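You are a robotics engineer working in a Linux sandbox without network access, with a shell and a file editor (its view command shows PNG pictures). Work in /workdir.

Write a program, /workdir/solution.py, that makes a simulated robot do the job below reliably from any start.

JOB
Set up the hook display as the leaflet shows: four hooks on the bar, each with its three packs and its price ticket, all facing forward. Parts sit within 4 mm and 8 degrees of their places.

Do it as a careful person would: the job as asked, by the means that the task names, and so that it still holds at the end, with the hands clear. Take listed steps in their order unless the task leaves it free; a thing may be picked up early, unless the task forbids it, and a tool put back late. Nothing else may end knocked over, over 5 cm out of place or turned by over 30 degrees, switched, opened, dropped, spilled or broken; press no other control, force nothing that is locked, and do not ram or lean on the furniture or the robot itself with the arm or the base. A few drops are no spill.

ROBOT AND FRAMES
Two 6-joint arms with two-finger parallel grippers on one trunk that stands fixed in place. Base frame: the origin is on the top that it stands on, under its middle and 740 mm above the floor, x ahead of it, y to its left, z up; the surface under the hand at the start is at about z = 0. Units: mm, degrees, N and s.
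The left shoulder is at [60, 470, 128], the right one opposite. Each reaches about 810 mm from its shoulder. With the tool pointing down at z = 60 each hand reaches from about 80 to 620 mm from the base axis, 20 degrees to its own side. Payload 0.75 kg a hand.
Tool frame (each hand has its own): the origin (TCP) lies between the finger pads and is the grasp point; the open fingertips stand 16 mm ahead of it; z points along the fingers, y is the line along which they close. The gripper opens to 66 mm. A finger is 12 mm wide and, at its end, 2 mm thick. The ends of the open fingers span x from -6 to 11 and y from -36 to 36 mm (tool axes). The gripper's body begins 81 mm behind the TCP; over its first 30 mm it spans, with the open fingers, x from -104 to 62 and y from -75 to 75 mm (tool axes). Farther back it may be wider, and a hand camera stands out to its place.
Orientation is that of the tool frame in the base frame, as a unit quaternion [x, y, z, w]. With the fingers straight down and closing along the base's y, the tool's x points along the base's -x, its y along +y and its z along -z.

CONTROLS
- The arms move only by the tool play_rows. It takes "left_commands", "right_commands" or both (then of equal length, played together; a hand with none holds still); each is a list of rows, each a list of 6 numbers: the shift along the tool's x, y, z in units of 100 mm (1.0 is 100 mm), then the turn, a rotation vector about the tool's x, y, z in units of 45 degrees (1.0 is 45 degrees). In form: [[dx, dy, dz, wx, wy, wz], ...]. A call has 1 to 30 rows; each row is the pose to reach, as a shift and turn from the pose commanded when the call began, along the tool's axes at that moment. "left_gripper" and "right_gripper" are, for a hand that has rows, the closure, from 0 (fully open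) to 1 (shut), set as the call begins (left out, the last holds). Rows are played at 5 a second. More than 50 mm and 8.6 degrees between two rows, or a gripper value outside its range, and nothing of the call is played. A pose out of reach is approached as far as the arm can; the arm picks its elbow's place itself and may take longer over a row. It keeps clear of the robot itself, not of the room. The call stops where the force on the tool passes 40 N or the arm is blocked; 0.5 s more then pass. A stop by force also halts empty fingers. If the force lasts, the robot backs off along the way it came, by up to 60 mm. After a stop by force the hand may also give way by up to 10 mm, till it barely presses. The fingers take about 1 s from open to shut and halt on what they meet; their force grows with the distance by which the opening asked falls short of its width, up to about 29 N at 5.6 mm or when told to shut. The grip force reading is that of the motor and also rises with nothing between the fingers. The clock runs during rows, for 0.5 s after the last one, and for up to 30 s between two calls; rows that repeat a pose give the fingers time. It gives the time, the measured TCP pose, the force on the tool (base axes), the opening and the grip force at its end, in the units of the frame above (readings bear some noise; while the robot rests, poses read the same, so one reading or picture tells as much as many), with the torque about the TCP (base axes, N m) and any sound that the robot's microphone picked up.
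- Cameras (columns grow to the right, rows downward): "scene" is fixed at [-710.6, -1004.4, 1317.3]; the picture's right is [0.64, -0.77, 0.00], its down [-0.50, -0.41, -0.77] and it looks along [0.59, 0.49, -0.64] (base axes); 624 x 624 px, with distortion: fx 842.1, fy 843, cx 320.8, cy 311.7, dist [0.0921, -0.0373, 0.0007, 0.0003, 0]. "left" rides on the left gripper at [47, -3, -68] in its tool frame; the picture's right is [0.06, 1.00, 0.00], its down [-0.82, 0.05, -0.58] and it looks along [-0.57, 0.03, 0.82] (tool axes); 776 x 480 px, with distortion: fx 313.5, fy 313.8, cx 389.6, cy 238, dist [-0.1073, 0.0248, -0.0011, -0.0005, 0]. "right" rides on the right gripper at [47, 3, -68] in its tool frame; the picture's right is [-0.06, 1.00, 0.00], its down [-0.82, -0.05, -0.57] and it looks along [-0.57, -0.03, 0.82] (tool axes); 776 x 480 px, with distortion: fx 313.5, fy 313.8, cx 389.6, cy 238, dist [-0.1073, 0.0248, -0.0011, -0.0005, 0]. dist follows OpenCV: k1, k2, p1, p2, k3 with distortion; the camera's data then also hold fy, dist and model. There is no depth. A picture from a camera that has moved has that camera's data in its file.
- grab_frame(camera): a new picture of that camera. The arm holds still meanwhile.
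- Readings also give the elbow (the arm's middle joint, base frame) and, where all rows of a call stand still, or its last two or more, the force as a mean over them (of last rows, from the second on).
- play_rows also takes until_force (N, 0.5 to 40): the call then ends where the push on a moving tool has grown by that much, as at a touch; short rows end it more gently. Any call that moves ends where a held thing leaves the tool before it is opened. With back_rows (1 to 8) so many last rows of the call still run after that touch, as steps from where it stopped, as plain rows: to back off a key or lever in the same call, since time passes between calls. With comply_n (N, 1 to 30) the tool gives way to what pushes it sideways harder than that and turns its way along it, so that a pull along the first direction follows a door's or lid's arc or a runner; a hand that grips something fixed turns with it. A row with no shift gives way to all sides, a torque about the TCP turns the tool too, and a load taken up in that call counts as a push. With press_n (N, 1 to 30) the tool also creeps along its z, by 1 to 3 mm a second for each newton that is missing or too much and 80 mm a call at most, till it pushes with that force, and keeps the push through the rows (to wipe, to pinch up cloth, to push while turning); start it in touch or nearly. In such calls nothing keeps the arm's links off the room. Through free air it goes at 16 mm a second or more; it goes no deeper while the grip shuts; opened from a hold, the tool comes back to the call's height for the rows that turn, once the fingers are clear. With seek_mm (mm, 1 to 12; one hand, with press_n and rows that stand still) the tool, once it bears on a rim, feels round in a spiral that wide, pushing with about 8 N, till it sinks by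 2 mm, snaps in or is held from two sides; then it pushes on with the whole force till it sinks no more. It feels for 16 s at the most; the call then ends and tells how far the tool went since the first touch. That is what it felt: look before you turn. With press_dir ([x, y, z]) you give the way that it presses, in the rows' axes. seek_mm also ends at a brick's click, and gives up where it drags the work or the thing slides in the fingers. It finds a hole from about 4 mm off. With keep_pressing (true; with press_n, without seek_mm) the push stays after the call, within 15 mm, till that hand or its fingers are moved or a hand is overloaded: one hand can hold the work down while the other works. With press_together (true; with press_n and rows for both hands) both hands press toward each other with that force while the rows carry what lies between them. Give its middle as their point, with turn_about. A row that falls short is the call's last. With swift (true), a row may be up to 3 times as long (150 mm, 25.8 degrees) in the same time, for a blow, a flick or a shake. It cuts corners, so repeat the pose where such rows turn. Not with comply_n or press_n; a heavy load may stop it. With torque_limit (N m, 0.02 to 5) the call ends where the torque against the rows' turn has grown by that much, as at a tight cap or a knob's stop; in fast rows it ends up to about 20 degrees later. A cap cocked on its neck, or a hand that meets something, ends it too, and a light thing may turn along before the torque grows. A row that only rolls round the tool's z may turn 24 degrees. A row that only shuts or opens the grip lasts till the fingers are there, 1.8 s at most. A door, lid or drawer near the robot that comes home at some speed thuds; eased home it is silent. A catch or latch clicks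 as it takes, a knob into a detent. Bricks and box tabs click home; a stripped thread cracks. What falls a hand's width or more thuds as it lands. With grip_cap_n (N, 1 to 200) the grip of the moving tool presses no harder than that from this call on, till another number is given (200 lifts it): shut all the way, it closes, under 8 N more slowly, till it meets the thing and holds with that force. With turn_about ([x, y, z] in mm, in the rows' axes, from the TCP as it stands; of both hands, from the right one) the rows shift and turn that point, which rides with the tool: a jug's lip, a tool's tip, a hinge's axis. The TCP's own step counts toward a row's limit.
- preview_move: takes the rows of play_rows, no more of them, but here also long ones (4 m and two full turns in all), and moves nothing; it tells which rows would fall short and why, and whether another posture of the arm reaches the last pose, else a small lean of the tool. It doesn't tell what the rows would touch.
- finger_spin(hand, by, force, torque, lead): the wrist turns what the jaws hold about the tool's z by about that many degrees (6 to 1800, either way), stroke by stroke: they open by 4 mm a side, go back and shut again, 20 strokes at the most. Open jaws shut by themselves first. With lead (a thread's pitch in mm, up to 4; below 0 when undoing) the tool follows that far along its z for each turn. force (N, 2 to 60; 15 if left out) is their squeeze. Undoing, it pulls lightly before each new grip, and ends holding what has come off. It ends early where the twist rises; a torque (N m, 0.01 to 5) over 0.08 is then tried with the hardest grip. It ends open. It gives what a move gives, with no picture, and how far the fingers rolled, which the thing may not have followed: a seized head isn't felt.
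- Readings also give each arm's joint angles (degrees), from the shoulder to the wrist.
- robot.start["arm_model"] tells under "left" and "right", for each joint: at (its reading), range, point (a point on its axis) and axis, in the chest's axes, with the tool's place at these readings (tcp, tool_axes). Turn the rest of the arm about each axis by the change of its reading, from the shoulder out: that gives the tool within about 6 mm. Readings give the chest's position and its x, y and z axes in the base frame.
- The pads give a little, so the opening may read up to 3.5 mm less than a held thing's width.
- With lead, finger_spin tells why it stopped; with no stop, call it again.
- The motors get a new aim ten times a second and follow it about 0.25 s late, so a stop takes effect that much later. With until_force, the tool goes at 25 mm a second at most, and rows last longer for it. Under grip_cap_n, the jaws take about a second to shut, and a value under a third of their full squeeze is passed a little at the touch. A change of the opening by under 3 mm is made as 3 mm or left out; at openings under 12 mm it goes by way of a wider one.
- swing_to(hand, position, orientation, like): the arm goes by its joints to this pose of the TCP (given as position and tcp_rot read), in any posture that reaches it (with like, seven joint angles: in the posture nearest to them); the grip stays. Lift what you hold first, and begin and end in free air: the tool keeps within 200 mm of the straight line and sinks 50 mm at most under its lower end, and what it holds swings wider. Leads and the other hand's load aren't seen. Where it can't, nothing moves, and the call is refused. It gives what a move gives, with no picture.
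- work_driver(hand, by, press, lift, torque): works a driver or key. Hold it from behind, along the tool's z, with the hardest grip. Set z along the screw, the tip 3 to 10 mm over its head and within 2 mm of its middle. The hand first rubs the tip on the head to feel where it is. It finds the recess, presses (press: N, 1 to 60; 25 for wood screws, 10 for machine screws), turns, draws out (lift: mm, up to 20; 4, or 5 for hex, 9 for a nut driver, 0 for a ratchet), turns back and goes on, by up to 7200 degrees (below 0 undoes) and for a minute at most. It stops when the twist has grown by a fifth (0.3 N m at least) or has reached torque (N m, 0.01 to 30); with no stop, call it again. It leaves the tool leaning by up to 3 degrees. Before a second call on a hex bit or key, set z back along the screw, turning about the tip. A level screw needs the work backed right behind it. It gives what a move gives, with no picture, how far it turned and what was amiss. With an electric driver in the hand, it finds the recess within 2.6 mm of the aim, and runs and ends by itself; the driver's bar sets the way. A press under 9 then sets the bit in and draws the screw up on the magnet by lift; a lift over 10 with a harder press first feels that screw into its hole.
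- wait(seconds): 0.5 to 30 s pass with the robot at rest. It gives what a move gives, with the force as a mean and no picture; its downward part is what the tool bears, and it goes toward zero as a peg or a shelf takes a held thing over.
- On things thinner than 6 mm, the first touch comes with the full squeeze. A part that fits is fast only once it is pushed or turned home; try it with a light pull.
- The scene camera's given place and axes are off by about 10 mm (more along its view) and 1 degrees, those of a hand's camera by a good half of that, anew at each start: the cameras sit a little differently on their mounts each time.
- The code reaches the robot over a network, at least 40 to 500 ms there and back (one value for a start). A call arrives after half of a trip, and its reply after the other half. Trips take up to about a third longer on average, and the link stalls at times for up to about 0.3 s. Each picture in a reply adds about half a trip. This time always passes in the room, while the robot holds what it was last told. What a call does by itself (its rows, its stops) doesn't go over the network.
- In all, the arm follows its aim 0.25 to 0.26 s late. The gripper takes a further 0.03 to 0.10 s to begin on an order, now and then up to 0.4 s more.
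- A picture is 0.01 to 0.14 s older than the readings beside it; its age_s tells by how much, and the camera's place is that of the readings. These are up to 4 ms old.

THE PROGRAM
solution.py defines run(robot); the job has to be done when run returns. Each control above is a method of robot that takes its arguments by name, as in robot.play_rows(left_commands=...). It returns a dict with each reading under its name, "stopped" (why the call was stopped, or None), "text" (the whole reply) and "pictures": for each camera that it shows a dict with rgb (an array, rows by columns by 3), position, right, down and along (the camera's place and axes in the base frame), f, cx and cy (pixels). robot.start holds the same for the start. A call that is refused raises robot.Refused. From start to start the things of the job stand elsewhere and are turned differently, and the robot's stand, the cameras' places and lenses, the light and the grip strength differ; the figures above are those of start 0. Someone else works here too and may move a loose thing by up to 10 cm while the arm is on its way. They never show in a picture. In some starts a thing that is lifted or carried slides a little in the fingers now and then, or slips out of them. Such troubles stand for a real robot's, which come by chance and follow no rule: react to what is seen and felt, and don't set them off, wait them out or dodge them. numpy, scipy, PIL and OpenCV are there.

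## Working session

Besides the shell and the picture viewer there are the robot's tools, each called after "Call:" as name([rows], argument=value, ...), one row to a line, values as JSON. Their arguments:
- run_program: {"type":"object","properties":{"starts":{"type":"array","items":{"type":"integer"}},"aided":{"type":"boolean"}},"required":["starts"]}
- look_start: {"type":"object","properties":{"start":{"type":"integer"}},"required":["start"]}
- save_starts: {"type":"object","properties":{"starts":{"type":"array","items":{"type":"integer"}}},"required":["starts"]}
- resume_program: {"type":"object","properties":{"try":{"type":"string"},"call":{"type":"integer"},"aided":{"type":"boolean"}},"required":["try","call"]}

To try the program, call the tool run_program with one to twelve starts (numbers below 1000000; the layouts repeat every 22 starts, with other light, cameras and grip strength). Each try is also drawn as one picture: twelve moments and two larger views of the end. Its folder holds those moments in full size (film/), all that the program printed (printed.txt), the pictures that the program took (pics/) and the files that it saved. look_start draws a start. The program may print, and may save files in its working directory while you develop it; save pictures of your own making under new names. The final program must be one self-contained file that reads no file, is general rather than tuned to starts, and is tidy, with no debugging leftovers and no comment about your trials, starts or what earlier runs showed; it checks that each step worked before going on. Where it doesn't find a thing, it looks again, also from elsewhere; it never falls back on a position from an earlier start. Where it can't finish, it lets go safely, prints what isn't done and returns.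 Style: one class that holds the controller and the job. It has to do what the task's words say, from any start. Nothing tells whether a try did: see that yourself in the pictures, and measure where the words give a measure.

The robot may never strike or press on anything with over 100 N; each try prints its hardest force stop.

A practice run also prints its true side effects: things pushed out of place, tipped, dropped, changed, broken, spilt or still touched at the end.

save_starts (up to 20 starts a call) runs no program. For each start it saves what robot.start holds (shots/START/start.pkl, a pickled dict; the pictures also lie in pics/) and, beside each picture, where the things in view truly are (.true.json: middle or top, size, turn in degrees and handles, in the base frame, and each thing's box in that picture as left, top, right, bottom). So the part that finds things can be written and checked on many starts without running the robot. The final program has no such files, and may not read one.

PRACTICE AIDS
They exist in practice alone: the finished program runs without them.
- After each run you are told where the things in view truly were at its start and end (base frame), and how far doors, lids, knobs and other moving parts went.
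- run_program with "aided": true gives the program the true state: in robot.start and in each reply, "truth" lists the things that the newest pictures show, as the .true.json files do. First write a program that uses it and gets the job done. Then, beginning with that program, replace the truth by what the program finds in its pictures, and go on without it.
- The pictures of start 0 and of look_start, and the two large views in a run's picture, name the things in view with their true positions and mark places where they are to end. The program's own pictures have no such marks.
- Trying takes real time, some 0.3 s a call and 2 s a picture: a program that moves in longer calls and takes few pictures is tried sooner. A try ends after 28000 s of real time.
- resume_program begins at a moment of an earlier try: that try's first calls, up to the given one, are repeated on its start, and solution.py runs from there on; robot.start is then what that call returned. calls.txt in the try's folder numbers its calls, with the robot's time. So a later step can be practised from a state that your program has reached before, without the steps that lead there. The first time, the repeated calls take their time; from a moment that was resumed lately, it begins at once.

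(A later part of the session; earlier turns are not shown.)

```bash
cd /workdir && cat src/e_plan.py && sed -n 1,300p src/f_job.py
```

```text
# ------------------------------------------------------------------------------------- planning

class Station:
    """A place where a part is taken up or put down, with the part's poses on the way there."""

    def __init__(self, shape, way, bodies, slot=None, cost=0):
        self.shape, self.way, self.bodies, self.slot, self.cost = shape, way, bodies, slot, cost
        self.strain, self.access = functools.cache(self.strain), functools.cache(self.access)

    def rooms(self):
        """The surroundings, and the part by itself."""
        return Room(self.bodies), Room([Body(self.shape, self.way[-1])])

    def strain(self, arm, grip):
        """A quick measure of how near the arm would come to its limits."""
        slack = min(arm.slack(arm.joints(at @ grip.tool)) for at in (self.way[0], self.way[-1]))
        return max(1 - slack / 14, 0) if slack > -6 else np.inf

    def access(self, arm, grip, needed=2.0):
        """What the lack of room costs, and the tool's pose from which the open hand comes in."""
        tool = self.way[-1] @ grip.tool
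        held = self.sweep(arm, [at @ grip.tool for at in self.way[::-1]], grip.width, self.rooms[0], needed)
        if held >= 0:
            for far, back in itertools.product((48, 28), (-tool[:3, 2], unit(Z - tool[:3, 2]), Z)):
                outside = shifted(tool, back * far)
                empty = self.sweep(arm, [tool, outside], grip.opening, self.rooms[0], needed)
                if empty >= 0 and self.frees([tool, outside], grip.opening, needed):
                    return 2.5 * (1 - min(held, empty)) ** 2 + (48 - far) / 40, outside
        return np.inf, None

    def way_in(self, arm, grip):
        """That pose, or None; once the move is under way, less room will do."""
        return next((outside for needed in (2.0, -1.0)
                     if (outside := self.access(arm, grip, needed)[1]) is not None), None)

    def frees(self, tools, width, needed):
        """Whether the open hand passes the part along some poses."""
        return all(self.rooms[1].clear(hand(tool, width), needed) for tool in stepped(tools, 10))

    def admits(self, arm, tool):
        """Whether the arm, from its elbow to the middle line of its hand, fits at a pose."""
        return (arm.slack(arm.joints(tool) * [1, 1, 1, 1, 1, 0]) > -4
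                and self.rooms[0].clear([(SPINE, tool)] + arm.links(tool, 0)[3:], -1))

    def rate(self, arm, grip):
        """A measure, in mm, of the room that a grip leaves; below zero where there is none."""
        tool, least, lacking = self.way[-1] @ grip.tool, 13.0, 0.0
        for at in (tool, self.way[0] @ grip.tool, shifted(tool, tool[:3, 2] * -28)):
            if grip.skew > grip.hold.skew or lacking < -40 or not self.admits(arm, at):
                return -np.inf
            links, slack = arm.links(at, grip.opening), arm.slack(arm.joints(arm.reading_for(at)))
            gaps = [distance * (1 if body else 3) for distance, body in self.rooms[0].gaps(links, 13)] + [4 * slack - 3]
            if at is tool:
                gaps += [4 * distance - 5 for distance, body in self.rooms[1].gaps(links[:3], 4.5) if body]
            least, lacking = min(least, *gaps), lacking + sum(min(distance, 0) for distance in gaps)
        return least + 0.3 * lacking - 0.1 * grip.skew

    def polish(self, arm, grip, step, dice):
        """The rating of the best grip found within some degrees of a given one, and that grip."""
        best = self.rate(arm, grip)
        for _ in range(25):
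            tried = grip.hold.grip(np.clip(grip.shares + dice.normal(size=3) * step / 25, 0, 1),
                                   turn(dice.normal(size=3) * step) @ grip.tool[:3, :3])
            if (worth := self.rate(arm, tried)) > best:
                best, grip = worth, tried
        return best, grip

    def improvise(self, arm, holds, dice):
        """Searches all ways to pinch the part for those that leave an arm the most room."""
        found = []
        for axes in Rotation.random(9000, rng=dice).as_matrix():
            hold, shares = holds[dice.integers(len(holds))], dice.uniform(size=3)
            if len(found) < 2400 and self.way[-1][2, :3] @ axes[:, 2] < 0 and \
                    self.admits(arm, self.way[-1] @ hold.grip(shares, axes).tool):
                grips = [hold.grip(shares, axes @ turn(Z * roll)) for roll in range(0, 360, 20)]
                found += [(self.rate(arm, grip), grip) for grip in grips]
        for count, step in ((24, 7), (12, 4), (6, 2.5), (6, 1.2)):
            found = [self.polish(arm, grip, step, dice)
                     for worth, grip in sorted(found, key=lambda entry: -entry[0])[:count] if worth > -np.inf]
        return [grip for worth, grip in found if worth > -2]

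    @staticmethod
    def sweep(arm, tools, width, room, needed):
        """The room that the arm has along some poses: 1 is ample, below 0 too little."""
        least, before = 11.0, None
        for tool in stepped(tools, 17):
            joints = arm.reach(tool, needed)
            if joints is None or before is not None and abs(joints - before).max() > 20:
                return -1
            least, before = room.clearance(arm.links(tool, width), least), joints
            if least < needed:
                return -1
        return (least - needed) / (11 - needed)


Move = collections.namedtuple('Move', 'cost arm part grip stations')  # the first station is its goal


def feasible(moves, most=None, spent=()):
    """Yields the moves that can be made, with their full cost, roughly from the cheapest on. It tries
    so many at the most, and none whose goal is spent."""
    bounds = [move.cost + sum(s.strain(move.arm, move.grip) for s in move.stations) for move in moves]
    for k in itertools.islice((k for k in np.argsort(bounds) if moves[k].stations[0] not in spent), most):
        move, cost = moves[k], bounds[k]
        for station in move.stations:
            if cost < np.inf:
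                cost += station.access(move.arm, move.grip)[0]
        if cost < np.inf:
            yield move._replace(cost=cost)


def cheapest(moves, among=8):
    return min(itertools.islice(feasible(moves), among), key=lambda move: move.cost, default=None)


def travel_length(a, b):
    """About how far the hand goes between two sets of joint angles."""
    return np.linalg.norm((a - b) * [9, 9, 7, 4, 5, 4], axis=-1)


def detours(arm, start, goal, dice):
    """Joint angles by way of which a route may lead."""
    nodes = []
    for end in (start, goal):
        tool = arm.frames(end)[5]
        inward = unit((arm.shoulder - tool[:3, 3]) * [1, 1, 0])
        steps = [Z * up + back for up in (50, 110, 170) for back in (0, 70 * inward)]
        steps += [-70 * X, -70 * X + 90 * Z, -80 * tool[:3, 2]]
        nodes += [arm.joints(shifted(tool, step)) for step in steps]
        nodes += [end - [0, back, 0, 0, 0, 0] for back in (12, 30)]
    for share in dice.uniform(size=30):
        nodes.append(np.clip(start + (goal - start) * share + dice.normal(size=6) * [18, 12, 16, 20, 18, 25]
                             - [0, 18, 0, 0, 0, 0], *arm.limits.T))
    return [joints for joints in nodes if arm.slack(joints) >= 0]


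def route(arm, goal, room, dice):
    """Joint angles that lead to a goal clear of everything, and above the loose things if that can
    be; None if there are none."""
    def height(placed):
        return min(lowest(placed[:-4]), HEADROOM)

    def passable(i, j):
        count = int(lengths[i, j] / (1.5 * margin)) + 1
        for share in sorted(np.arange(1, count + 1) / count, key=lambda s: s * 7.3 % 1):
            joints = nodes[i] + (nodes[j] - nodes[i]) * share
            placed = arm.laden(joints)
            needed = min(margin, *(at_ends - 1.5 + 0.1 * travel_length(joints, nodes[:2])))
            if height(placed) < min(heights[i], heights[j]) - 12 or not room.clear(placed, needed):
                return False
        return True

    for margin in (20, 12, 12, 6, 6):
        nodes = np.array([arm.angles, goal] + detours(arm, arm.angles, goal, dice))
        placings = [arm.laden(joints) for joints in nodes]
        at_ends = np.array([room.clearance(placed, 30) for placed in placings[:2]])
        keep = [k for k, placed in enumerate(placings) if k < 2 or room.clear(placed, margin)]
        nodes, heights = nodes[keep], np.array([height(placings[k]) for k in keep])
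        places = np.array([placings[k][-5][1][:2, 3] for k in keep])
        low = np.minimum((HEADROOM - heights) / 40, 2)
        lengths = travel_length(nodes[:, None], nodes[None])
        costs = lengths + 90 + 1.5 * (low[:, None] + low) * np.linalg.norm(places[:, None] - places, axis=2)
        checked = set()
        for _ in range(60):
            previous = dijkstra(costs, indices=1, return_predecessors=True)[1]
            if previous[0] < 0:
                break
            path = [0]
            while path[-1] != 1:
                path.append(previous[path[-1]])
            for i, j in zip(path, path[1:]):
                if (i, j) not in checked and not passable(i, j):
                    costs[i, j] = costs[j, i] = np.inf
                    break
                checked.add((i, j))
            else:
                return nodes[path[1:]]
    return None


# ------------------------------------------------------------------------------------------ job

class Setback(Exception):
    """A step did not work out; the job goes on from what is seen then."""


class Job:
    """The controller of both arms, and the job that it does with them."""

    def __init__(self, robot):
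        self.robot = robot
        self.dice = np.random.default_rng(0)
        self.arms = [Arm(name, robot.start) for name in ('left', 'right')]
        self.bench = None
        self.busy = None  # the arm that is away from its parking place

    # ---------------------------------------------------------------------------------- motion

    def play(self, arm, poses, **options):
        """Commands some poses, one a row."""
        for k in range(0, len(poses), 20):
            batch = poses[k:k + 20]
            rows = [[*p[:3, 3] / 100, *turn_of(p) / 45] for p in inverse(arm.aim) @ batch]
            reply = self.robot.play_rows(**{arm.name + '_commands': rows}, **options)
            arm.aim = batch[-1]
            self.note(reply)
            if reply['stopped']:
                arm.lose_aim()
                self.check_load(arm)
                raise Setback(f'the {arm.name} arm stopped: {reply["stopped"]}')
        self.check_load(arm)
        return reply

    def note(self, reply):
        for arm in self.arms:
            arm.note(reply)
            if arm.load:
                arm.load.pose = arm.tool @ inverse(arm.grip.tool)

    def check_load(self, arm):
        if arm.load and arm.width < arm.grip.least:
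            part, arm.load = arm.load, None
            self.bench.forget(part)
            raise Setback(f'a {part.kind} slipped out of the {arm.name} hand')

    def follow(self, arm, path, touching=False):
        """Leads the joints through some angles, making up for their sag and friction."""
        ways, turned, poses = np.zeros(6), arm.angles, [arm.aim]
        for joints in path:
            ways = np.where(abs(joints - turned) > 0.08, np.sign(joints - turned), ways)
            turned = np.where((joints - turned) * ways > 0, joints, turned)
            last, goal = poses[-1], arm.command(joints, ways)
            step = difference(goal, last)
            count = int(max(np.linalg.norm(step[:3]) / 48, np.linalg.norm(step[3:]) / 8.4)) + 1
            poses += [between(last, goal, (k + 1) / count) for k in range(count)]
        self.play(arm, poses[1:])
        if not touching:
            arm.learn_lag(ways)

    @staticmethod
    def eased(rows):
        """Shares of a move that takes so many rows at full speed, begun and ended gently."""
        steps = np.r_[0.4, np.ones(int(rows)), 0.4]
        return np.cumsum(steps) / steps.sum()

    def swing(self, arm, waypoints):
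        """Goes from one set of joint angles to the next."""
        path, a = [], arm.angles
        for b in waypoints:
            tools = [arm.frames(a + (b - a) * share)[5] for share in np.linspace(0, 1, 6)]
            steps = np.array([difference(p, q) for p, q in zip(tools, tools[1:])]).reshape(-1, 2, 3)
            path += [a + (b - a) * share for share in self.eased(5 * (np.linalg.norm(steps, axis=2) / [42, 7.8]).max())]
            a = b
        self.follow(arm, path)

    def travel(self, arm, goal):
        """Goes to some joint angles by a clear route, with the other arm out of the way."""
        if self.busy not in (arm, None):
            self.park(self.busy)
        self.busy = arm
        others = [body for other in self.arms if other is not arm for body in other.bodies()]
        waypoints = None if goal is None else route(arm, goal, Room(self.bench.things() + others), self.dice)
        if waypoints is None:
            raise Setback(f'the {arm.name} arm finds no clear route')
        self.swing(arm, waypoints)

    def park(self, arm):
        self.travel(arm, arm.parked)
        self.busy = None

    def glide(self, arm, tools, pace=14, touching=False):
        """Moves the tool along straight lines, by so many mm a row."""
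        path, a = [], arm.read
        for b in map(arm.reading_for, tools):
            rows = np.linalg.norm(difference(b, a) * [1, 1, 1, 3, 3, 3]) / pace
            path += [arm.joints(between(a, b, share)) for share in self.eased(rows)]
            a = b
        self.follow(arm, path, touching)

    def settle(self, arm, tool, within, point=(0, 0, 0), touching=False):
        """Brings a point of the tool to within some mm of its place. Every joint that is moved
        stops a little off its aim, so only those that matter are. Returns the miss."""
        weights = np.r_[np.ones(3) / within, np.ones(3) * 0.6]
        for attempt in range(6):
            miss = difference(tool, arm.tool, point)
            if np.linalg.norm(miss * weights) < 1 or attempt == 5:
                return miss[:3]
            levers = arm.levers(arm.angles)[0]
            levers[:3] += np.radians(np.cross(levers[3:].T, arm.read[:3, :3] @ point)).T
            levers *= weights[:, None]
            choices = []
            for used in list(itertools.product((0, 1), repeat=6))[1:]:
                step = np.linalg.solve((levers * used).T @ (levers * used) + np.eye(6) * 0.02,
                                       (levers * used).T @ (miss * weights))
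                choices.append((np.sum((levers @ step - miss * weights) ** 2) + np.sum((0.15 * levers * used) ** 2)
                                + 9 * np.sum((abs(step) < 0.09) * used), step))
            self.follow(arm, [arm.angles + min(choices, key=lambda choice: choice[0])[1]], touching)

    def set_fingers(self, arm, width, squeeze=200):
        self.play(arm, [arm.aim], grip_cap_n=squeeze, **{arm.name + '_gripper': 1 - width / 66})

    # --------------------------------------------------------------------------------- looking

    def photograph(self, arm):
        view = View(self.robot.grab_frame(camera=arm.name)['pictures'][arm.name])
        arm.read, arm.view = view.pose @ inverse(arm.stated_mount), view
        view.riders = [(shape, inverse(arm.mount) @ at) for shape, at in fingers(arm.width) + [(YOKE, np.eye(4))]]
        return view

    def look(self, arm):
        """Takes a picture and learns what it can from it."""
        view = self.photograph(arm)
        if arm.load:
            self.bench.find_in_hand(view, arm)
            view.riders.append((arm.load.shape, inverse(arm.grip.tool @ arm.mount)))
        view.pose = arm.tool @ arm.mount
        self.bench.study(view, arm)
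        if arm.load:
            arm.load.pose = arm.tool @ inverse(arm.grip.tool)
        return view

    def get_ready(self):
        """Measures each camera's place against its fingers, then finds the stand."""
        for arm in self.arms:
            self.swing(arm, [arm.parked])
            for tilt in (65, 75, 55):
                self.swing(arm, [arm.joints(pose((390, arm.side * 330, 340), pointing(0, tilt)))])
                view = self.photograph(arm)
                view.pose, view.riders = arm.stated_mount, []
                if hunt(view, view.loosen([6, 6, 6, 0.4, 0.4, 0.4]), [Body(*f) for f in fingers(arm.width)]) > 0.8:
                    arm.mount = view.pose
                    break
            self.swing(arm, [arm.parked])
        for (x, y, heading), arm in itertools.product(((190, 210, -40), (160, 90, -15), (250, 330, -65)), self.arms):
            self.swing(arm, [arm.joints(pose((x, arm.side * y, 330), pointing(arm.side * heading, 8)))])
            view = self.photograph(arm)
            view.pose = arm.tool @ arm.mount
            origin = Bench.find_stand(view, arm.tool[:3, 3])
            if origin is not None:
                self.bench, self.busy = Bench(origin, self.arms, self.dice), arm
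                self.bench.study(view, arm)
                return True
            self.swing(arm, [arm.parked])
        return False

    def vantage(self, arms, points, weights=None, tools=(), then=None):
        """The arm and the joint angles that give the best view of some points, for the least travel
        to there and on to where the arm is to go then."""
        bodies, options = self.bench.things(), []
        if weights is not None:
            points = self.dice.choice(points, 300, p=weights / weights.sum())
        for arm in arms:
            found = [tool for tool in tools if arm.slack(arm.joints(tool)) > 0]
            for target in self.dice.choice(points, 600):
                axes = pointing(self.dice.uniform(-180, 180), self.dice.uniform(-25, 30))
                ray = axes @ unit(np.array([self.dice.uniform(-0.7, -0.1), self.dice.uniform(-0.3, 0.3), 1]))
                tool = pose(target - ray * self.dice.uniform(230, 420) - axes @ arm.mount[:3, 3], axes)
                if HEADROOM + 25 < tool[2, 3] < 400 and len(found) < 50 and arm.slack(arm.joints(tool)) > 4:
                    found.append(tool)
            view = copy.copy(arm.view)
            for tool in found:
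                view.pose, joints = tool @ arm.mount, arm.joints(tool)
                gain = self.bench.coverage(view, points, bodies).mean()
                effort = travel_length(arm.angles, joints) + 700 * (self.busy not in (arm, None))
                if then is not None:
                    effort += 3 * travel_length(joints, then)
                options.append((gain / (1500 + effort), arm, tool))
        room = Room(bodies)
        for gain, arm, tool in sorted(options, key=lambda option: -option[0]):
            joints = arm.reach(tool)
            if gain > 0 and joints is not None:
                placed = arm.laden(joints)
                if lowest(placed[:-4]) > HEADROOM and room.clear(placed, 18):
                    return arm, joints
        return None, None

    def survey(self):
        """Looks about till every part is found and has been seen well, or looking brings no more."""
        bench = self.bench
        for count in range(36):
            unsure, missing = [part for part in bench.loose() if part.unsure], bench.missing()
            points = [bench.cells] + [part.surroundings() for part in unsure]
            if count % 3 == 2 and any(kind.name == 'ticket' for kind in missing):
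                points += [apply(at, Z * 35) for at in bench.sockets()] * 6
            weights, points = bench.unseen * bool(missing), np.vstack(points)
            if not unsure and weights.sum() < 2:
                break
            arm, joints = self.vantage(self.arms, points, np.r_[weights, [4] * (len(points) - len(weights))])
            if arm is None:
                break
            self.travel(arm, joints)
            view = self.look(arm)
            for part in unsure:
                part.looks += bench.coverage(view, part.middle[None], [])[0] + 0.15
            bench.unseen *= 0.95

    # -------------------------------------------------------------------------------- planning

    def way_up(self, part, bodies):
        """The poses by which a part comes free, from the last one back to where it is."""
        if part.slot:
            way = part.slot.way()
            return [shifted(part.pose, (at - way[-1])[:3, 3]) for at in way]
        room, body = Room(bodies), lambda at: [(part.shape, at)]
        needed = min(room.clearance(body(part.pose), 5) - 1.5, 3) if part.pose[2, 3] > 0 else -9
        sideways = [turn(Z * (bearing(part.pose[:3, 0]) + a)) @ X * far
                    for far in (40, 80, 130) for a in (0, 180, 45, -45, 90, -90, 135, -135)]
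        for steps in [[Z * 25]] + [[step + Z * 25, step + Z * 9, Z * 9] for step in sideways]:
            way = [shifted(part.pose, step) for step in steps] + [part.pose]
            if all(room.clear(body(at), needed + 0.5 * min(at[2, 3] - part.pose[2, 3], 6))
                                for at in stepped(way, 8)[:-1]):
                return way
        return [shifted(part.pose, Z * 25), part.pose]

    def source(self, part, bodies=None):
        bodies = self.bench.things(part) if bodies is None else bodies
        return Station(part.shape, self.way_up(part, bodies), bodies)

    def target(self, slot, part):
        return Station(part.shape, slot.way(), self.bench.things(part), slot, slot.failures)

    def pickups(self, part, bodies=None):
        """The ways to get hold of a part, as the beginnings of moves."""
        for arm in self.arms:
            if arm.load is part:
                return [Move(0, arm, part, arm.grip, ())]
        source = self.source(part, bodies)
        return [Move(grip.cost + 0.6 * (self.busy not in (arm, None)) + part.failures * self.dice.uniform(0.5, 1.5),
                     arm, part, grip, (source,)) for arm in self.arms for grip in part.kind.grips + part.grips]

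    def awkwardness(self, part, bodies):
        """What it costs to get hold of a part among some bodies."""
        move = cheapest(self.pickups(part, bodies), 5)
        return move.cost - part.failures if move else np.inf

    def examine(self, part):
        """Searches for further grips if the usual ones leave little room at a part."""
        for bodies, bearable in ((self.bench.lasting(part), 3.5), (self.bench.things(part), 9)):
            if part.searches < 6 and self.awkwardness(part, bodies) > bearable + 3 * bool(part.grips):
                part.searches += 1
                for arm in self.arms:
                    part.grips += self.source(part, bodies).improvise(arm, part.kind.holds, self.dice)
                return

    def delivery(self, parts, slots):
        """The best move that takes one of the parts straight to one of the slots."""
        moves = []
        for part in parts:
            pickups = [move for move in self.pickups(part) if move.grip.cost < FIRM]
            for target in (self.target(slot, part) for slot in slots if slot.kind is part.kind):
                moves += [move._replace(cost=move.cost + target.cost, stations=(target,) + move.stations)
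                          for move in pickups]
        return cheapest(moves)

    def spots(self, part, rest, avoid):
        """Free places on the table where a part could rest in a given way. They are clear of the
        display, unless the part is due and so will not stay."""
        bench = self.bench
        passing = avoid is None and any(slot.kind is part.kind for slot in self.due())
        bodies = bench.things(part) + [bench.display] * (not passing)
        room, spots = Room(bodies), []
        cells = bench.cells[(bench.cells[:, 0] > 70) & (bench.cells[:, 0] < bench.origin[0] - 60)
                            & (abs(bench.cells[:, 1]) < 600)]
        if avoid is not None:
            cells = cells[np.linalg.norm((cells - avoid)[:, :2], axis=1) > 190]
        odds = 1 + 4 * (abs(cells[:, 1]) < 150)
        for space in (48, 32, 20):
            for cell in self.dice.choice(cells, 900, p=odds / odds.sum()):
                at = pose(rotation=turn(Z * self.dice.uniform(-180, 180) * self.dice.choice([0.2, 1]))) @ rest
                at = shifted(at, (cell - apply(at, part.shape.middle)) * [1, 1, 0])
                if len(spots) < 120 and room.clear([(part.shape, shifted(at, Z * 50))], space) and \
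                        all(body is None for _, body in room.gaps([(part.shape, at)], 0.65 * space)):
                    hindering = gap(part.shape, at, DISPLAY, bench.display.pose, 48) < 48
                    if passing or not hindering:
                        spots.append(Station(part.shape, [shifted(at, Z * 40), at], bodies, None,
                                             (48 - space) / 14 + hindering))
            if len(spots) > 80:
                break
```

```bash
cd /workdir && sed -n 300,604p src/f_job.py; cat dev/devjob.py dev/dry.py
```

```text
                break
        return spots

    def goals(self, part):
        """Some arms and grips, as moves, with which a part could be fitted once its turn has come."""
        bench, goals = self.bench, []
        slots = [slot for slot in bench.slots if slot.kind is part.kind and not slot.filled]
        for slot, arm in itertools.product(slots if part.kind is HOOKS else slots[:1], self.arms):
            target = Station(part.shape, slot.way(), bench.lasting(part))
            goals += itertools.islice(feasible([Move(grip.cost, arm, part, grip, (target,))
                                                for grip in part.kind.grips if grip.cost < FIRM]), 6)
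        return goals

    def relays(self, part, avoid=None):
        """Yields moves that put a part down elsewhere, the best first, each with whether the part
        could be taken to a slot from there. A ticket is put into an empty hook."""
        bench, ticket = self.bench, part.kind.name == 'ticket'
        goals, pickups = self.goals(part), self.pickups(part)
        for rest in [pose(Z * BAR_TOP)] if ticket else part.kind.rests[:3]:
            suited = [move for move in pickups if lowest([(HAND, rest @ move.grip.tool)]) > 8]
            by_arm = [feasible([move for move in suited if move.arm is arm]) for arm in self.arms]
            spots, tried = None, set()
            while len(tried) < 16 and (firsts := [move for moves in by_arm for move in itertools.islice(moves, 10)]):
                if spots is None:
                    spots = [self.target(slot, part) for slot in bench.steps[-1] if slot.hook.part and not slot.part
                             ] if ticket else self.spots(part, rest, avoid)
                moves = []
                for spot in spots:
                    onward = min((goal.cost + spot.strain(goal.arm, goal.grip) for goal in goals), default=np.inf)
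                    far = np.linalg.norm((spot.way[-1] - part.pose)[:2, 3]) / 700
                    aside = np.linalg.norm((spot.way[-1][:3, 3] - bench.middle)[:2]) / 150
                    moves += [move._replace(cost=move.cost + spot.cost + far + min(onward, 8 + aside), stations=(spot,))
                              for move in firsts if spot not in tried]
                for move in feasible(moves, 400, tried):
                    tried.add(move.stations[0])
                    yield move, any(feasible([goal._replace(stations=move.stations) for goal in goals]))
            if tried:
                return

    def relay(self, part, avoid=None, makeshift=True):
        """The best of those moves from which the part can go on; else, as a makeshift, the best."""
        first = None
        for move, leads_on in self.relays(part, avoid):
            if leads_on:
                return move
            first = first or move
        return first if makeshift else None

    def clear_middle(self, part):
        """A move that makes room for a part where both hands can reach it."""
        def distance(other):
            return np.linalg.norm((other.middle - self.bench.middle)[:2])

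        others = [p for p in self.bench.loose() if p is not part and p.slot is None and p.moves < 4 and distance(p) < 150]
        if any(feasible(self.pickups(part))):
            return next(filter(None, (self.relay(p, self.bench.middle) for p in sorted(others, key=distance))), None)
        return None

    def unblock(self, part):
        """A move that clears away a neighbour which keeps the hand from a part."""
        def choices(*gone):
            return len(list(itertools.islice(feasible(self.pickups(part, self.bench.things(part, *gone))), 6)))

        neighbours = sorted((p for p in self.bench.loose() if p is not part and p.kind.name != 'ticket' and p.moves < 4),
                            key=lambda p: np.linalg.norm(p.middle - part.middle))[:4]
        now = choices()
        if choices(*neighbours) > now:
            for count in (1, 2, 3, 4):
                for gone in itertools.combinations(neighbours, count):
                    if choices(*gone) > now:
                        move = next(filter(None, (self.relay(p, part.middle) for p in gone)), None)
                        if move:
                            return move
        return None

    def in_the_way(self, part):
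        """Whether a loose part would hinder the display, or be hard to reach once that is full."""
        bench = self.bench
        if part.kind.name == 'ticket' or part.failures > 5:
            return False
        distance = gap(part.shape, part.pose, DISPLAY, bench.display.pose, 150)
        if distance < 42:
            return True
        if not part.reachable and (distance < 150 or part.middle[0] > bench.origin[0]):
            part.reachable = not part.grips and self.awkwardness(part, bench.fixed + [bench.display]) < 3.5
            return not part.reachable and not any(slot.filled for slot in bench.steps[1])
        return False

    def due(self):
        """The empty slots of the leaflet's first unfinished step. Tickets go in from the far end,
        so that one can be passed from hand to hand by way of an empty hook."""
        for step in self.bench.steps:
            slots = [slot for slot in step if not slot.filled and slot.failures < 6
                     and (slot.hook is None or slot.hook.filled)]
            if slots and slots[0].kind.name == 'ticket':
                return [max(slots, key=lambda slot: abs(slot.hook.place[1] - self.bench.fixtures['rack'].pose[1, 3]))]
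            if slots:
                return slots
        return []

    def next_move(self, slots):
        """What hinders is cleared away first; then the parts that are due go to their slots."""
        held = [arm.load for arm in self.arms if arm.load]
        loose = [part for part in self.bench.loose() if part not in held and part.moves < 7]
        hindering = sorted(filter(self.in_the_way, loose), key=lambda part: (part.failures, -part.middle[2]))
        if held:
            return self.delivery(held, slots) or self.relay(held[0])
        wanted = sorted((part for part in loose if any(slot.kind is part.kind for slot in slots)),
                        key=lambda part: part.failures + part.moves)
        deliver = functools.partial(self.delivery, slots=slots)
        pass_on = functools.partial(self.relay, makeshift=False)
        for planner, parts in ((self.examine, hindering), (deliver, [hindering] * (len(hindering) == 1)),
                               (self.relay, hindering), (self.unblock, hindering), (deliver, [wanted]),
                               (pass_on, wanted), (self.examine, wanted), (self.unblock, wanted),
                               (self.relay, [part for part in wanted if not part.moves or part.pose[2, 2] < 0.9]),
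                               (self.clear_middle, wanted), (self.relay, wanted)):
            move = next(filter(None, map(planner, parts)), None)
            if move:
                return move
        return None

    # -------------------------------------------------------------------------------- handling

    def approach(self, arm, part, grip, tool):
        """The grip, the part's way up and the hand's way in, for the part as it was last seen. A grip
        that was searched for keeps the tool turned as it was, or is searched for afresh."""
        if part not in self.bench.parts:
            raise Setback(f'a {part.kind} is not where it was')
        source = self.source(part)
        if grip.hold:
            grip = grip.hold.grip(grip.shares, (inverse(part.pose) @ tool)[:3, :3])
            for step in (1, 1, 2, 1):
                if source.rate(arm, grip) + 0.1 * grip.skew < 8:
                    grip = source.polish(arm, grip, step, self.dice)[1]
        outside = source.way_in(arm, grip)
        if outside is None:
            raise Setback(f'the hand no longer fits at a {part.kind}')
        return grip, source.way, outside

    def take(self, arm, part, grip):
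        """Looks at a part from afar and from near, grips it and lifts it."""
        grip, way, outside = self.approach(arm, part, grip, part.pose @ grip.tool)
        near = arm.reach(outside)
        above = [shifted(outside, Z * up - outside[:3, 2] * back) for back in (20, 50, 80, 110, 140) for up in (0, 40)]
        above += [arm.frames(near - [0, back, 0, 0, 0, 0])[5] for back in (10, 16)]
        if abs(arm.width - 66) > 3:
            self.set_fingers(arm, 66)
        _, joints = self.vantage([arm], part.surroundings(), tools=above, then=near)
        if joints is not None:
            self.travel(arm, joints)
            self.look(arm)
        for _ in range(3):
            grip, way, outside = self.approach(arm, part, grip, outside)
            if abs(arm.width - grip.opening) > 3:
                self.set_fingers(arm, grip.opening)
            self.travel(arm, arm.reach(outside))
            before = part.pose
            view = self.look(arm)
            grip, way, outside = self.approach(arm, part, grip, outside)
            if part.seen == view.number and np.linalg.norm(difference(part.pose, before)) < 7:
                break
        else:
            self.bench.forget(part)
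            raise Setback(f'a {part.kind} does not show clearly')
        tool = part.pose @ grip.tool
        self.glide(arm, [outside, tool] if np.linalg.norm(difference(outside, arm.tool)) > 4 else [tool])
        if np.linalg.norm(self.settle(arm, tool, 1.6)) < 5:
            self.set_fingers(arm, 0, part.kind.squeeze)
        if not grip.least < arm.width < grip.width + 2.5:
            self.set_fingers(arm, grip.opening)
            self.glide(arm, [outside])
            self.look(arm)
            raise Setback(f'the fingers missed a {part.kind}')
        arm.load, arm.grip = part, grip.closed(inverse(arm.tool) @ tool, arm.width)
        if part.slot:
            part.slot.part, part.slot = None, None
        self.glide(arm, [shifted(arm.tool, (at - way[-1])[:3, 3]) for at in way[-2::-1]])
        self.look(arm)

    def put(self, arm, station):
        """Brings the load to a slot or a spot, lets go of it there and looks at it."""
        part, slot = arm.load, station.slot
        self.travel(arm, arm.reach(station.way[0] @ arm.grip.tool))
        for _ in range(4):
            self.look(arm)
            station = Station(part.shape, slot.way() if slot else station.way, self.bench.things(), slot)
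            outside = station.way_in(arm, arm.grip)
            if outside is None or not slot and not Room(self.bench.things()).clear([(part.shape, station.way[0])], 10):
                raise Setback(f'the {part.kind} cannot be put down as it is held')
            off = difference(station.way[0], part.pose, part.shape.middle)
            if np.linalg.norm(off) < 6:
                break
            self.glide(arm, [station.way[0] @ arm.grip.tool])
        fitting = {'hook': self.seat, 'pack': self.thread, 'ticket': self.insert}[part.kind.name]
        (fitting if slot else self.set_down)(arm, station.way)
        back = outside[:3, 3] - (station.way[-1] @ arm.grip.tool)[:3, 3]
        arm.load = None
        part.leave(slot)
        if slot is None:
            part.pose = pose(part.pose[:3, 3] * [1, 1, 0] + station.way[-1][:3, 3] * Z, station.way[-1][:3, :3])
        self.set_fingers(arm, arm.grip.opening, part.kind.squeeze)
        self.glide(arm, [shifted(arm.tool, back)])
        self.look(arm)

    def carry(self, arm, way, within, pace=10, touching=False):
        """Moves the load through some poses of its own. Returns by how much it misses the last."""
        tools = [at @ arm.grip.tool for at in way]
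        self.glide(arm, tools, pace, touching)
        point = inverse(arm.grip.tool)[:3, 3]
        if within:
            return self.settle(arm, tools[-1], within, point, touching)
        return difference(tools[-1], arm.tool, point)[:3]

    def set_down(self, arm, way):
        self.carry(arm, [shifted(way[-1], Z * 6)], 2.5)
        self.carry(arm, [shifted(way[-1], Z * -1.5)], None, 4, True)

    def seat(self, arm, way):
        """Lowers a hook into its notch on the bar."""
        for _ in range(4):
            self.carry(arm, way[1:2], 1.0)
            self.look(arm)
            self.settle(arm, way[1] @ arm.grip.tool, 1.0, inverse(arm.grip.tool)[:3, 3])
            if self.carry(arm, [shifted(way[2], Z * 8)], None, 5, True)[2] > -4:
                self.carry(arm, [shifted(way[2], Z * -1.5)], None, 4, True)
                self.look(arm)
                if arm.load.pose[2, 3] < way[2][2, 3] + 2.5:
                    return
        self.carry(arm, way[1::-1], None)
        raise Setback('a hook does not go onto the bar')

    def thread(self, arm, way):
        """Slides a pack along the prong to its place."""
        self.settle(arm, way[0] @ arm.grip.tool, 1.5, inverse(arm.grip.tool)[:3, 3])
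        for stage in (way[1:3], way[3:4]):
            if np.linalg.norm(self.carry(arm, stage, None)) > 6:
                self.carry(arm, way[2::-1], None)
                raise Setback('a pack does not go onto the prong')
        self.look(arm)
        self.settle(arm, way[3] @ arm.grip.tool, 1.2, inverse(arm.grip.tool)[:3, 3])
        self.carry(arm, way[4:], None, 4, True)

    def insert(self, arm, way):
        """Sticks a ticket into the slot on its hook."""
        for _ in range(6):
            self.carry(arm, way[1:2], 0.8)
            self.look(arm)
            self.settle(arm, way[1] @ arm.grip.tool, 0.6, inverse(arm.grip.tool)[:3, 3])
            if self.carry(arm, [shifted(way[2], Z * 8)], None, 2, True)[2] > -2.5:
                self.carry(arm, [shifted(way[2], Z * -1)], None, 3, True)
                return
        self.carry(arm, way[:1], None)
        raise Setback('a ticket does not go into its hook')

    # ------------------------------------------------------------------------------------ work

    def advance(self):
        """Makes one move toward the finished display. False once there is none left to make."""
        bench = self.bench
        if not any(arm.load for arm in self.arms):
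            self.survey()
        slots = self.due()
        if not slots:
            return False
        move = self.next_move(slots)
        if move is None:
            for slot in slots:
                slot.failures += 1
            bench.unseen[:] = 1
            return True
        station = move.stations[0]
        try:
            if not move.arm.load:
                self.take(move.arm, move.part, move.grip)
            if station.way_in(move.arm, copy.copy(move.arm.grip)) is not None:
                self.put(move.arm, station)
        except Setback:
            (station.slot if move.arm.load and station.slot else move.part).failures += 1
            raise
        return True

    def work(self):
        for _ in range(90):
            try:
                if not self.advance():
                    break
            except Setback as setback:
                print(f'Setback: {setback}.')

    def finish(self):
        if self.busy:
            self.park(self.busy)
        undone = [slot.name for slot in self.bench.slots if not slot.filled]
        print('Not done: ' + ', '.join(undone) + '.' if undone else 'The display is set up.')

    def run(self):
        if self.get_ready():
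            self.work()
            self.finish()
        else:
            print('Not done: the stand is nowhere to be seen.')


def run(robot):
    Job(robot).run()
import sys,os; sys.path.insert(0,'/workdir/dev'); sys.path.insert(0,'/workdir')
os.environ['OPENBLAS_NUM_THREADS']='1'
import core
from core import *
from cal import draw, grid
import pickle,time,io,traceback
cv2.setNumThreads(1)
np.set_printoptions(suppress=True,linewidth=220,precision=1)
G={}
for k in [HOOKS,*PACKS.values(),*TICKETS.values()]:
    G['k'+str(k)]=k; G['s'+str(k)]=k.shape
for n,v in list(vars(core).items()):
    if isinstance(v,Shape): G.setdefault('g'+n,v)
for n,(sh,*_) in FIXTURES.items(): G['f'+n]=sh
for n,sh in FINGERS.items(): G['F%d'%n]=sh
IDS={id(v):k for k,v in G.items()}
class P(pickle.Pickler):
    def persistent_id(s,o): return IDS.get(id(o))
class U(pickle.Unpickler):
    def persistent_load(s,k): return G[k]
def light(v):
    if v is None: return None
    v=copy.copy(v); v.rgb=v.smooth=v.paint=v.valid=None; v._ridges={}; return v
def rest_of(part):
    for k,rest in enumerate(part.kind.rests):
        for twin in (part.pose, part.pose @ HALF_TURN)[:2 if part.kind.colour else 1]:
            if angle(rest[2, :3], twin[2, :3]) < 4.5 and abs(rest[2, 3] - twin[2, 3]) < 8: return k
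Bench.rest_of=staticmethod(rest_of)
def upgrade(s):
    s.bench.middle=X*(s.bench.origin[0]-215)
    for a in s.arms:
        a.limits=np.array([[-164,164],[-81.7,78.2],[9,155.7],[-164,164],[14,115],[-164,164.]])
    for p in s.bench.parts:
        for k,v in vars(Part(p.kind,p.pose)).items(): vars(p).setdefault(k,v)
class Rob:
    """counts calls"""
    def __init__(s,r): s.r=r; s.start=r.start; s.n=0; s.last=r.start; s.t=0; s.truth=r.start.get('truth')
    def __getattr__(s,k):
        def f(**kw):
            rep=getattr(s.r,k)(**kw); s.n+=1; s.t=rep.get('t',s.t); s.last=rep
            if rep.get('truth'): s.truth=rep['truth']
            return rep
        return f
class Dev(Job):
    def __init__(s,robot):
        Job.__init__(s,Rob(robot)); s.setup()
    def setup(s):
        s.f=open('log.txt','a'); s.t0=time.time(); os.makedirs('ov',exist_ok=True); os.makedirs('st',exist_ok=True)
    def log(s,*a):
        print(f'[{s.robot.n} t{s.robot.t:.0f} r{time.time()-s.t0:.0f} c{time.process_time():.0f}]',*a,file=s.f,flush=True)
    def state(s):
        views=[a.view for a in s.arms]
        for a in s.arms: a.view=light(a.view)
        b=io.BytesIO(); P(b).dump({k:v for k,v in vars(s).items() if k not in('robot','f','t0','pending')})
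        for a,v in zip(s.arms,views): a.view=v
        return b.getvalue()
    def save(s,name): open(f'st/{name}.pkl','wb').write(s.state())
    @classmethod
    def load(c,data,robot=None,n=0):
        s=c.__new__(c); vars(s).update(U(io.BytesIO(open(data,'rb').read() if isinstance(data,str) else data)).load())
        s.robot=robot
        if s.bench: upgrade(s)
        if robot is not None:
            s.robot=Rob(robot); s.robot.n=n; s.setup()
        View.numbers=itertools.count(10000+n)
        return s
    def photograph(s,arm):
        st=s.state()
        v=Job.photograph(s,arm); pic=dict(s.robot.last['pictures'][arm.name])
        pic['rgb']=cv2.imencode('.png',np.ascontiguousarray(pic['rgb']))[1]
        pickle.dump((arm.name,pic,st,s.robot.last.get('truth')),open(f'st/look{s.robot.n:04d}.pkl','wb'))
        return v
    def look(s,arm):
        before=list(s.bench.parts); g=arm.grip.tool if arm.load else None; t=time.process_time()
        v=Job.look(s,arm); B=s.bench
        msg=f'look {arm.name} {time.process_time()-t:.1f}s loc={int(v.located)} {difference(v.pose,v.anchor,v.pivot) if v.located else ""} unseen={B.unseen.sum():.0f}'
        if arm.load: msg+=f' inhand={difference(inverse(arm.grip.tool),inverse(g),g[:3,3])} w={arm.width}'
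        for p in B.parts:
            if p not in before: msg+=f'\n     + {p.kind} {p.middle} rest={B.rest_of(p)} yaw={bearing(p.pose[:3,0]):.0f}'
        for p in before:
            if p not in B.parts: msg+=f'\n     - {p.kind} {p.middle}'
        s.log(msg)
        bodies=B.things()[:4]+[p for p in B.parts if p is not arm.load]
        im=draw(v,bodies,gain=1.3)
        if arm.load:
            w=copy.copy(v); w.pose=arm.tool@arm.mount; w.riders=v.riders[:3]; im=draw(w,[arm.load],im=im)
        cv2.putText(im,str(s.robot.n),(8,24),0,.8,(0,255,255),2)
        cv2.imwrite(f'ov/{s.robot.n:04d}.jpg',im,[1,88])
        return v
    def settle(s,arm,tool,within,point=(0,0,0),touching=False):
        n=s.robot.n; m0=difference(tool,arm.tool,point)
        m=Job.settle(s,arm,tool,within,point,touching)
        s.log(f'  settle({within}) {m0} -> {difference(tool,arm.tool,point)} in {s.robot.n-n}'); return m
    def carry(s,arm,way,within,pace=10,touching=False):
        m=Job.carry(s,arm,way,within,pace,touching)
        s.log(f'  carry to {way[-1][:3,3]} miss {m} F={np.array(s.robot.last.get(arm.name+"_contact_force",0))}'); return m
    def next_move(s,slots):
        t=time.process_time(); m=Job.next_move(s,slots)
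        if m is None: s.log('NO MOVE for',[x.name for x in slots],'missing',list(map(str,s.bench.missing())))
        else:
            st=m.stations[0]
            s.log(f'MOVE {m.arm.name} {m.part.kind} {m.part.middle} -> {st.slot.name if st.slot else st.way[-1][:3,3]} cost {m.cost:.1f} approach {m.grip.tool[:3,2].round(1)} closing {m.grip.tool[:3,1].round(1)} plan {time.process_time()-t:.1f}s')
        return m
    def take(s,arm,part,grip):
        Job.take(s,arm,part,grip); s.log('  took',part.kind,'w',arm.width); s.save(f'{s.robot.n:04d}')
    def put(s,arm,station):
        p=arm.load; Job.put(s,arm,station)
        s.log('  PUT',p.kind,p.middle,'err',difference(p.pose,p.slot.nominal if p.slot else station.way[-1],p.shape.middle),'seen',p.seen==arm.view.number,s.true_of(p))
    def true_of(s,p):
        T=s.robot.last.get('truth')
        if not T: return ''
        t=min(T,key=lambda t:np.linalg.norm(t['centre']-p.middle)); return f"| true {t['name']} {t['centre']} yaw {t['yaw']} tilt {t.get('tilt')}"
    def advance(s):
        s.save(f'{s.robot.n:04d}')
        try: return Job.advance(s)
        except Setback as e:
            s.log('SETBACK',e); raise
    def get_ready(s):
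        ok=Job.get_ready(s); s.log('ready',ok,s.bench and s.bench.origin,[difference(a.mount,a.stated_mount) for a in s.arms]); return ok
# dry.py layout [-v]: planner dry run on a surveyed state (no pictures, perfect motion)
from devjob import *
import replay,glob
class Dry(Dev):
    def log(s,*a):
        s.lines.append(f'[c{time.process_time():.0f}] '+' '.join(map(str,a)))
        if '-v' in sys.argv: print(s.lines[-1],flush=True)
    def save(s,n): pass
    def survey(s): pass
    def play(s,arm,poses,**o): return {}
    def follow(s,arm,path,touching=False):
        arm.read=arm.frames(path[-1])[5]; s.rows+=len(path)+5
        if arm.load: arm.load.pose=arm.tool@inverse(arm.grip.tool)
    def set_fingers(s,arm,w,squeeze=200): arm.width=w or s.cur.least+1; s.rows+=8
    def look(s,arm):
        for p in s.bench.parts: p.seen=arm.view.number
        s.nl+=1
        return arm.view
    def take(s,arm,part,grip): s.cur=grip; Job.take(s,arm,part,grip)
    def next_move(s,slots):
        open(f'tmp/dry_last{s.L}.pkl','wb').write(s.state())
        m=Dev.next_move(s,slots)
        if m is None: raise SystemExit
        s.nm+=1; s.worst=max(s.worst,m.cost)
        if s.nm>48: raise SystemExit
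        return m
    put=Job.put; settle=Job.settle; carry=Job.carry
def state(L):
    f=glob.glob(f'runs/01[34]_start{L+22}/st/surveyed.pkl')
    if f: return f[0]
    f=f'tmp/L{L}.pkl'
    if not os.path.exists(f):
        j=replay.replay(f'011_start{L}'); del j.photograph; open(f,'wb').write(j.state())
    return f
def dry(L):
    s=Dry.load(state(L)); s.robot=replay.Fake(); s.rows=s.nl=s.nm=s.worst=0; s.lines=[]; s.L=L
    s.bench.steps=display_slots(s.bench.origin); s.bench.slots=sum(s.bench.steps,[])
    try: s.work()
    except SystemExit: pass
    open(f'tmp/dry{L}.txt','w').write('\n'.join(s.lines))
    print(L,'moves',s.nm,'rows',s.rows,'looks',s.nl,'cpu %.0f'%time.process_time(),'undone',[x.name for x in s.bench.slots if not x.filled][:3],'parts',len(s.bench.parts))
if __name__=='__main__': dry(int(sys.argv[1]))
```

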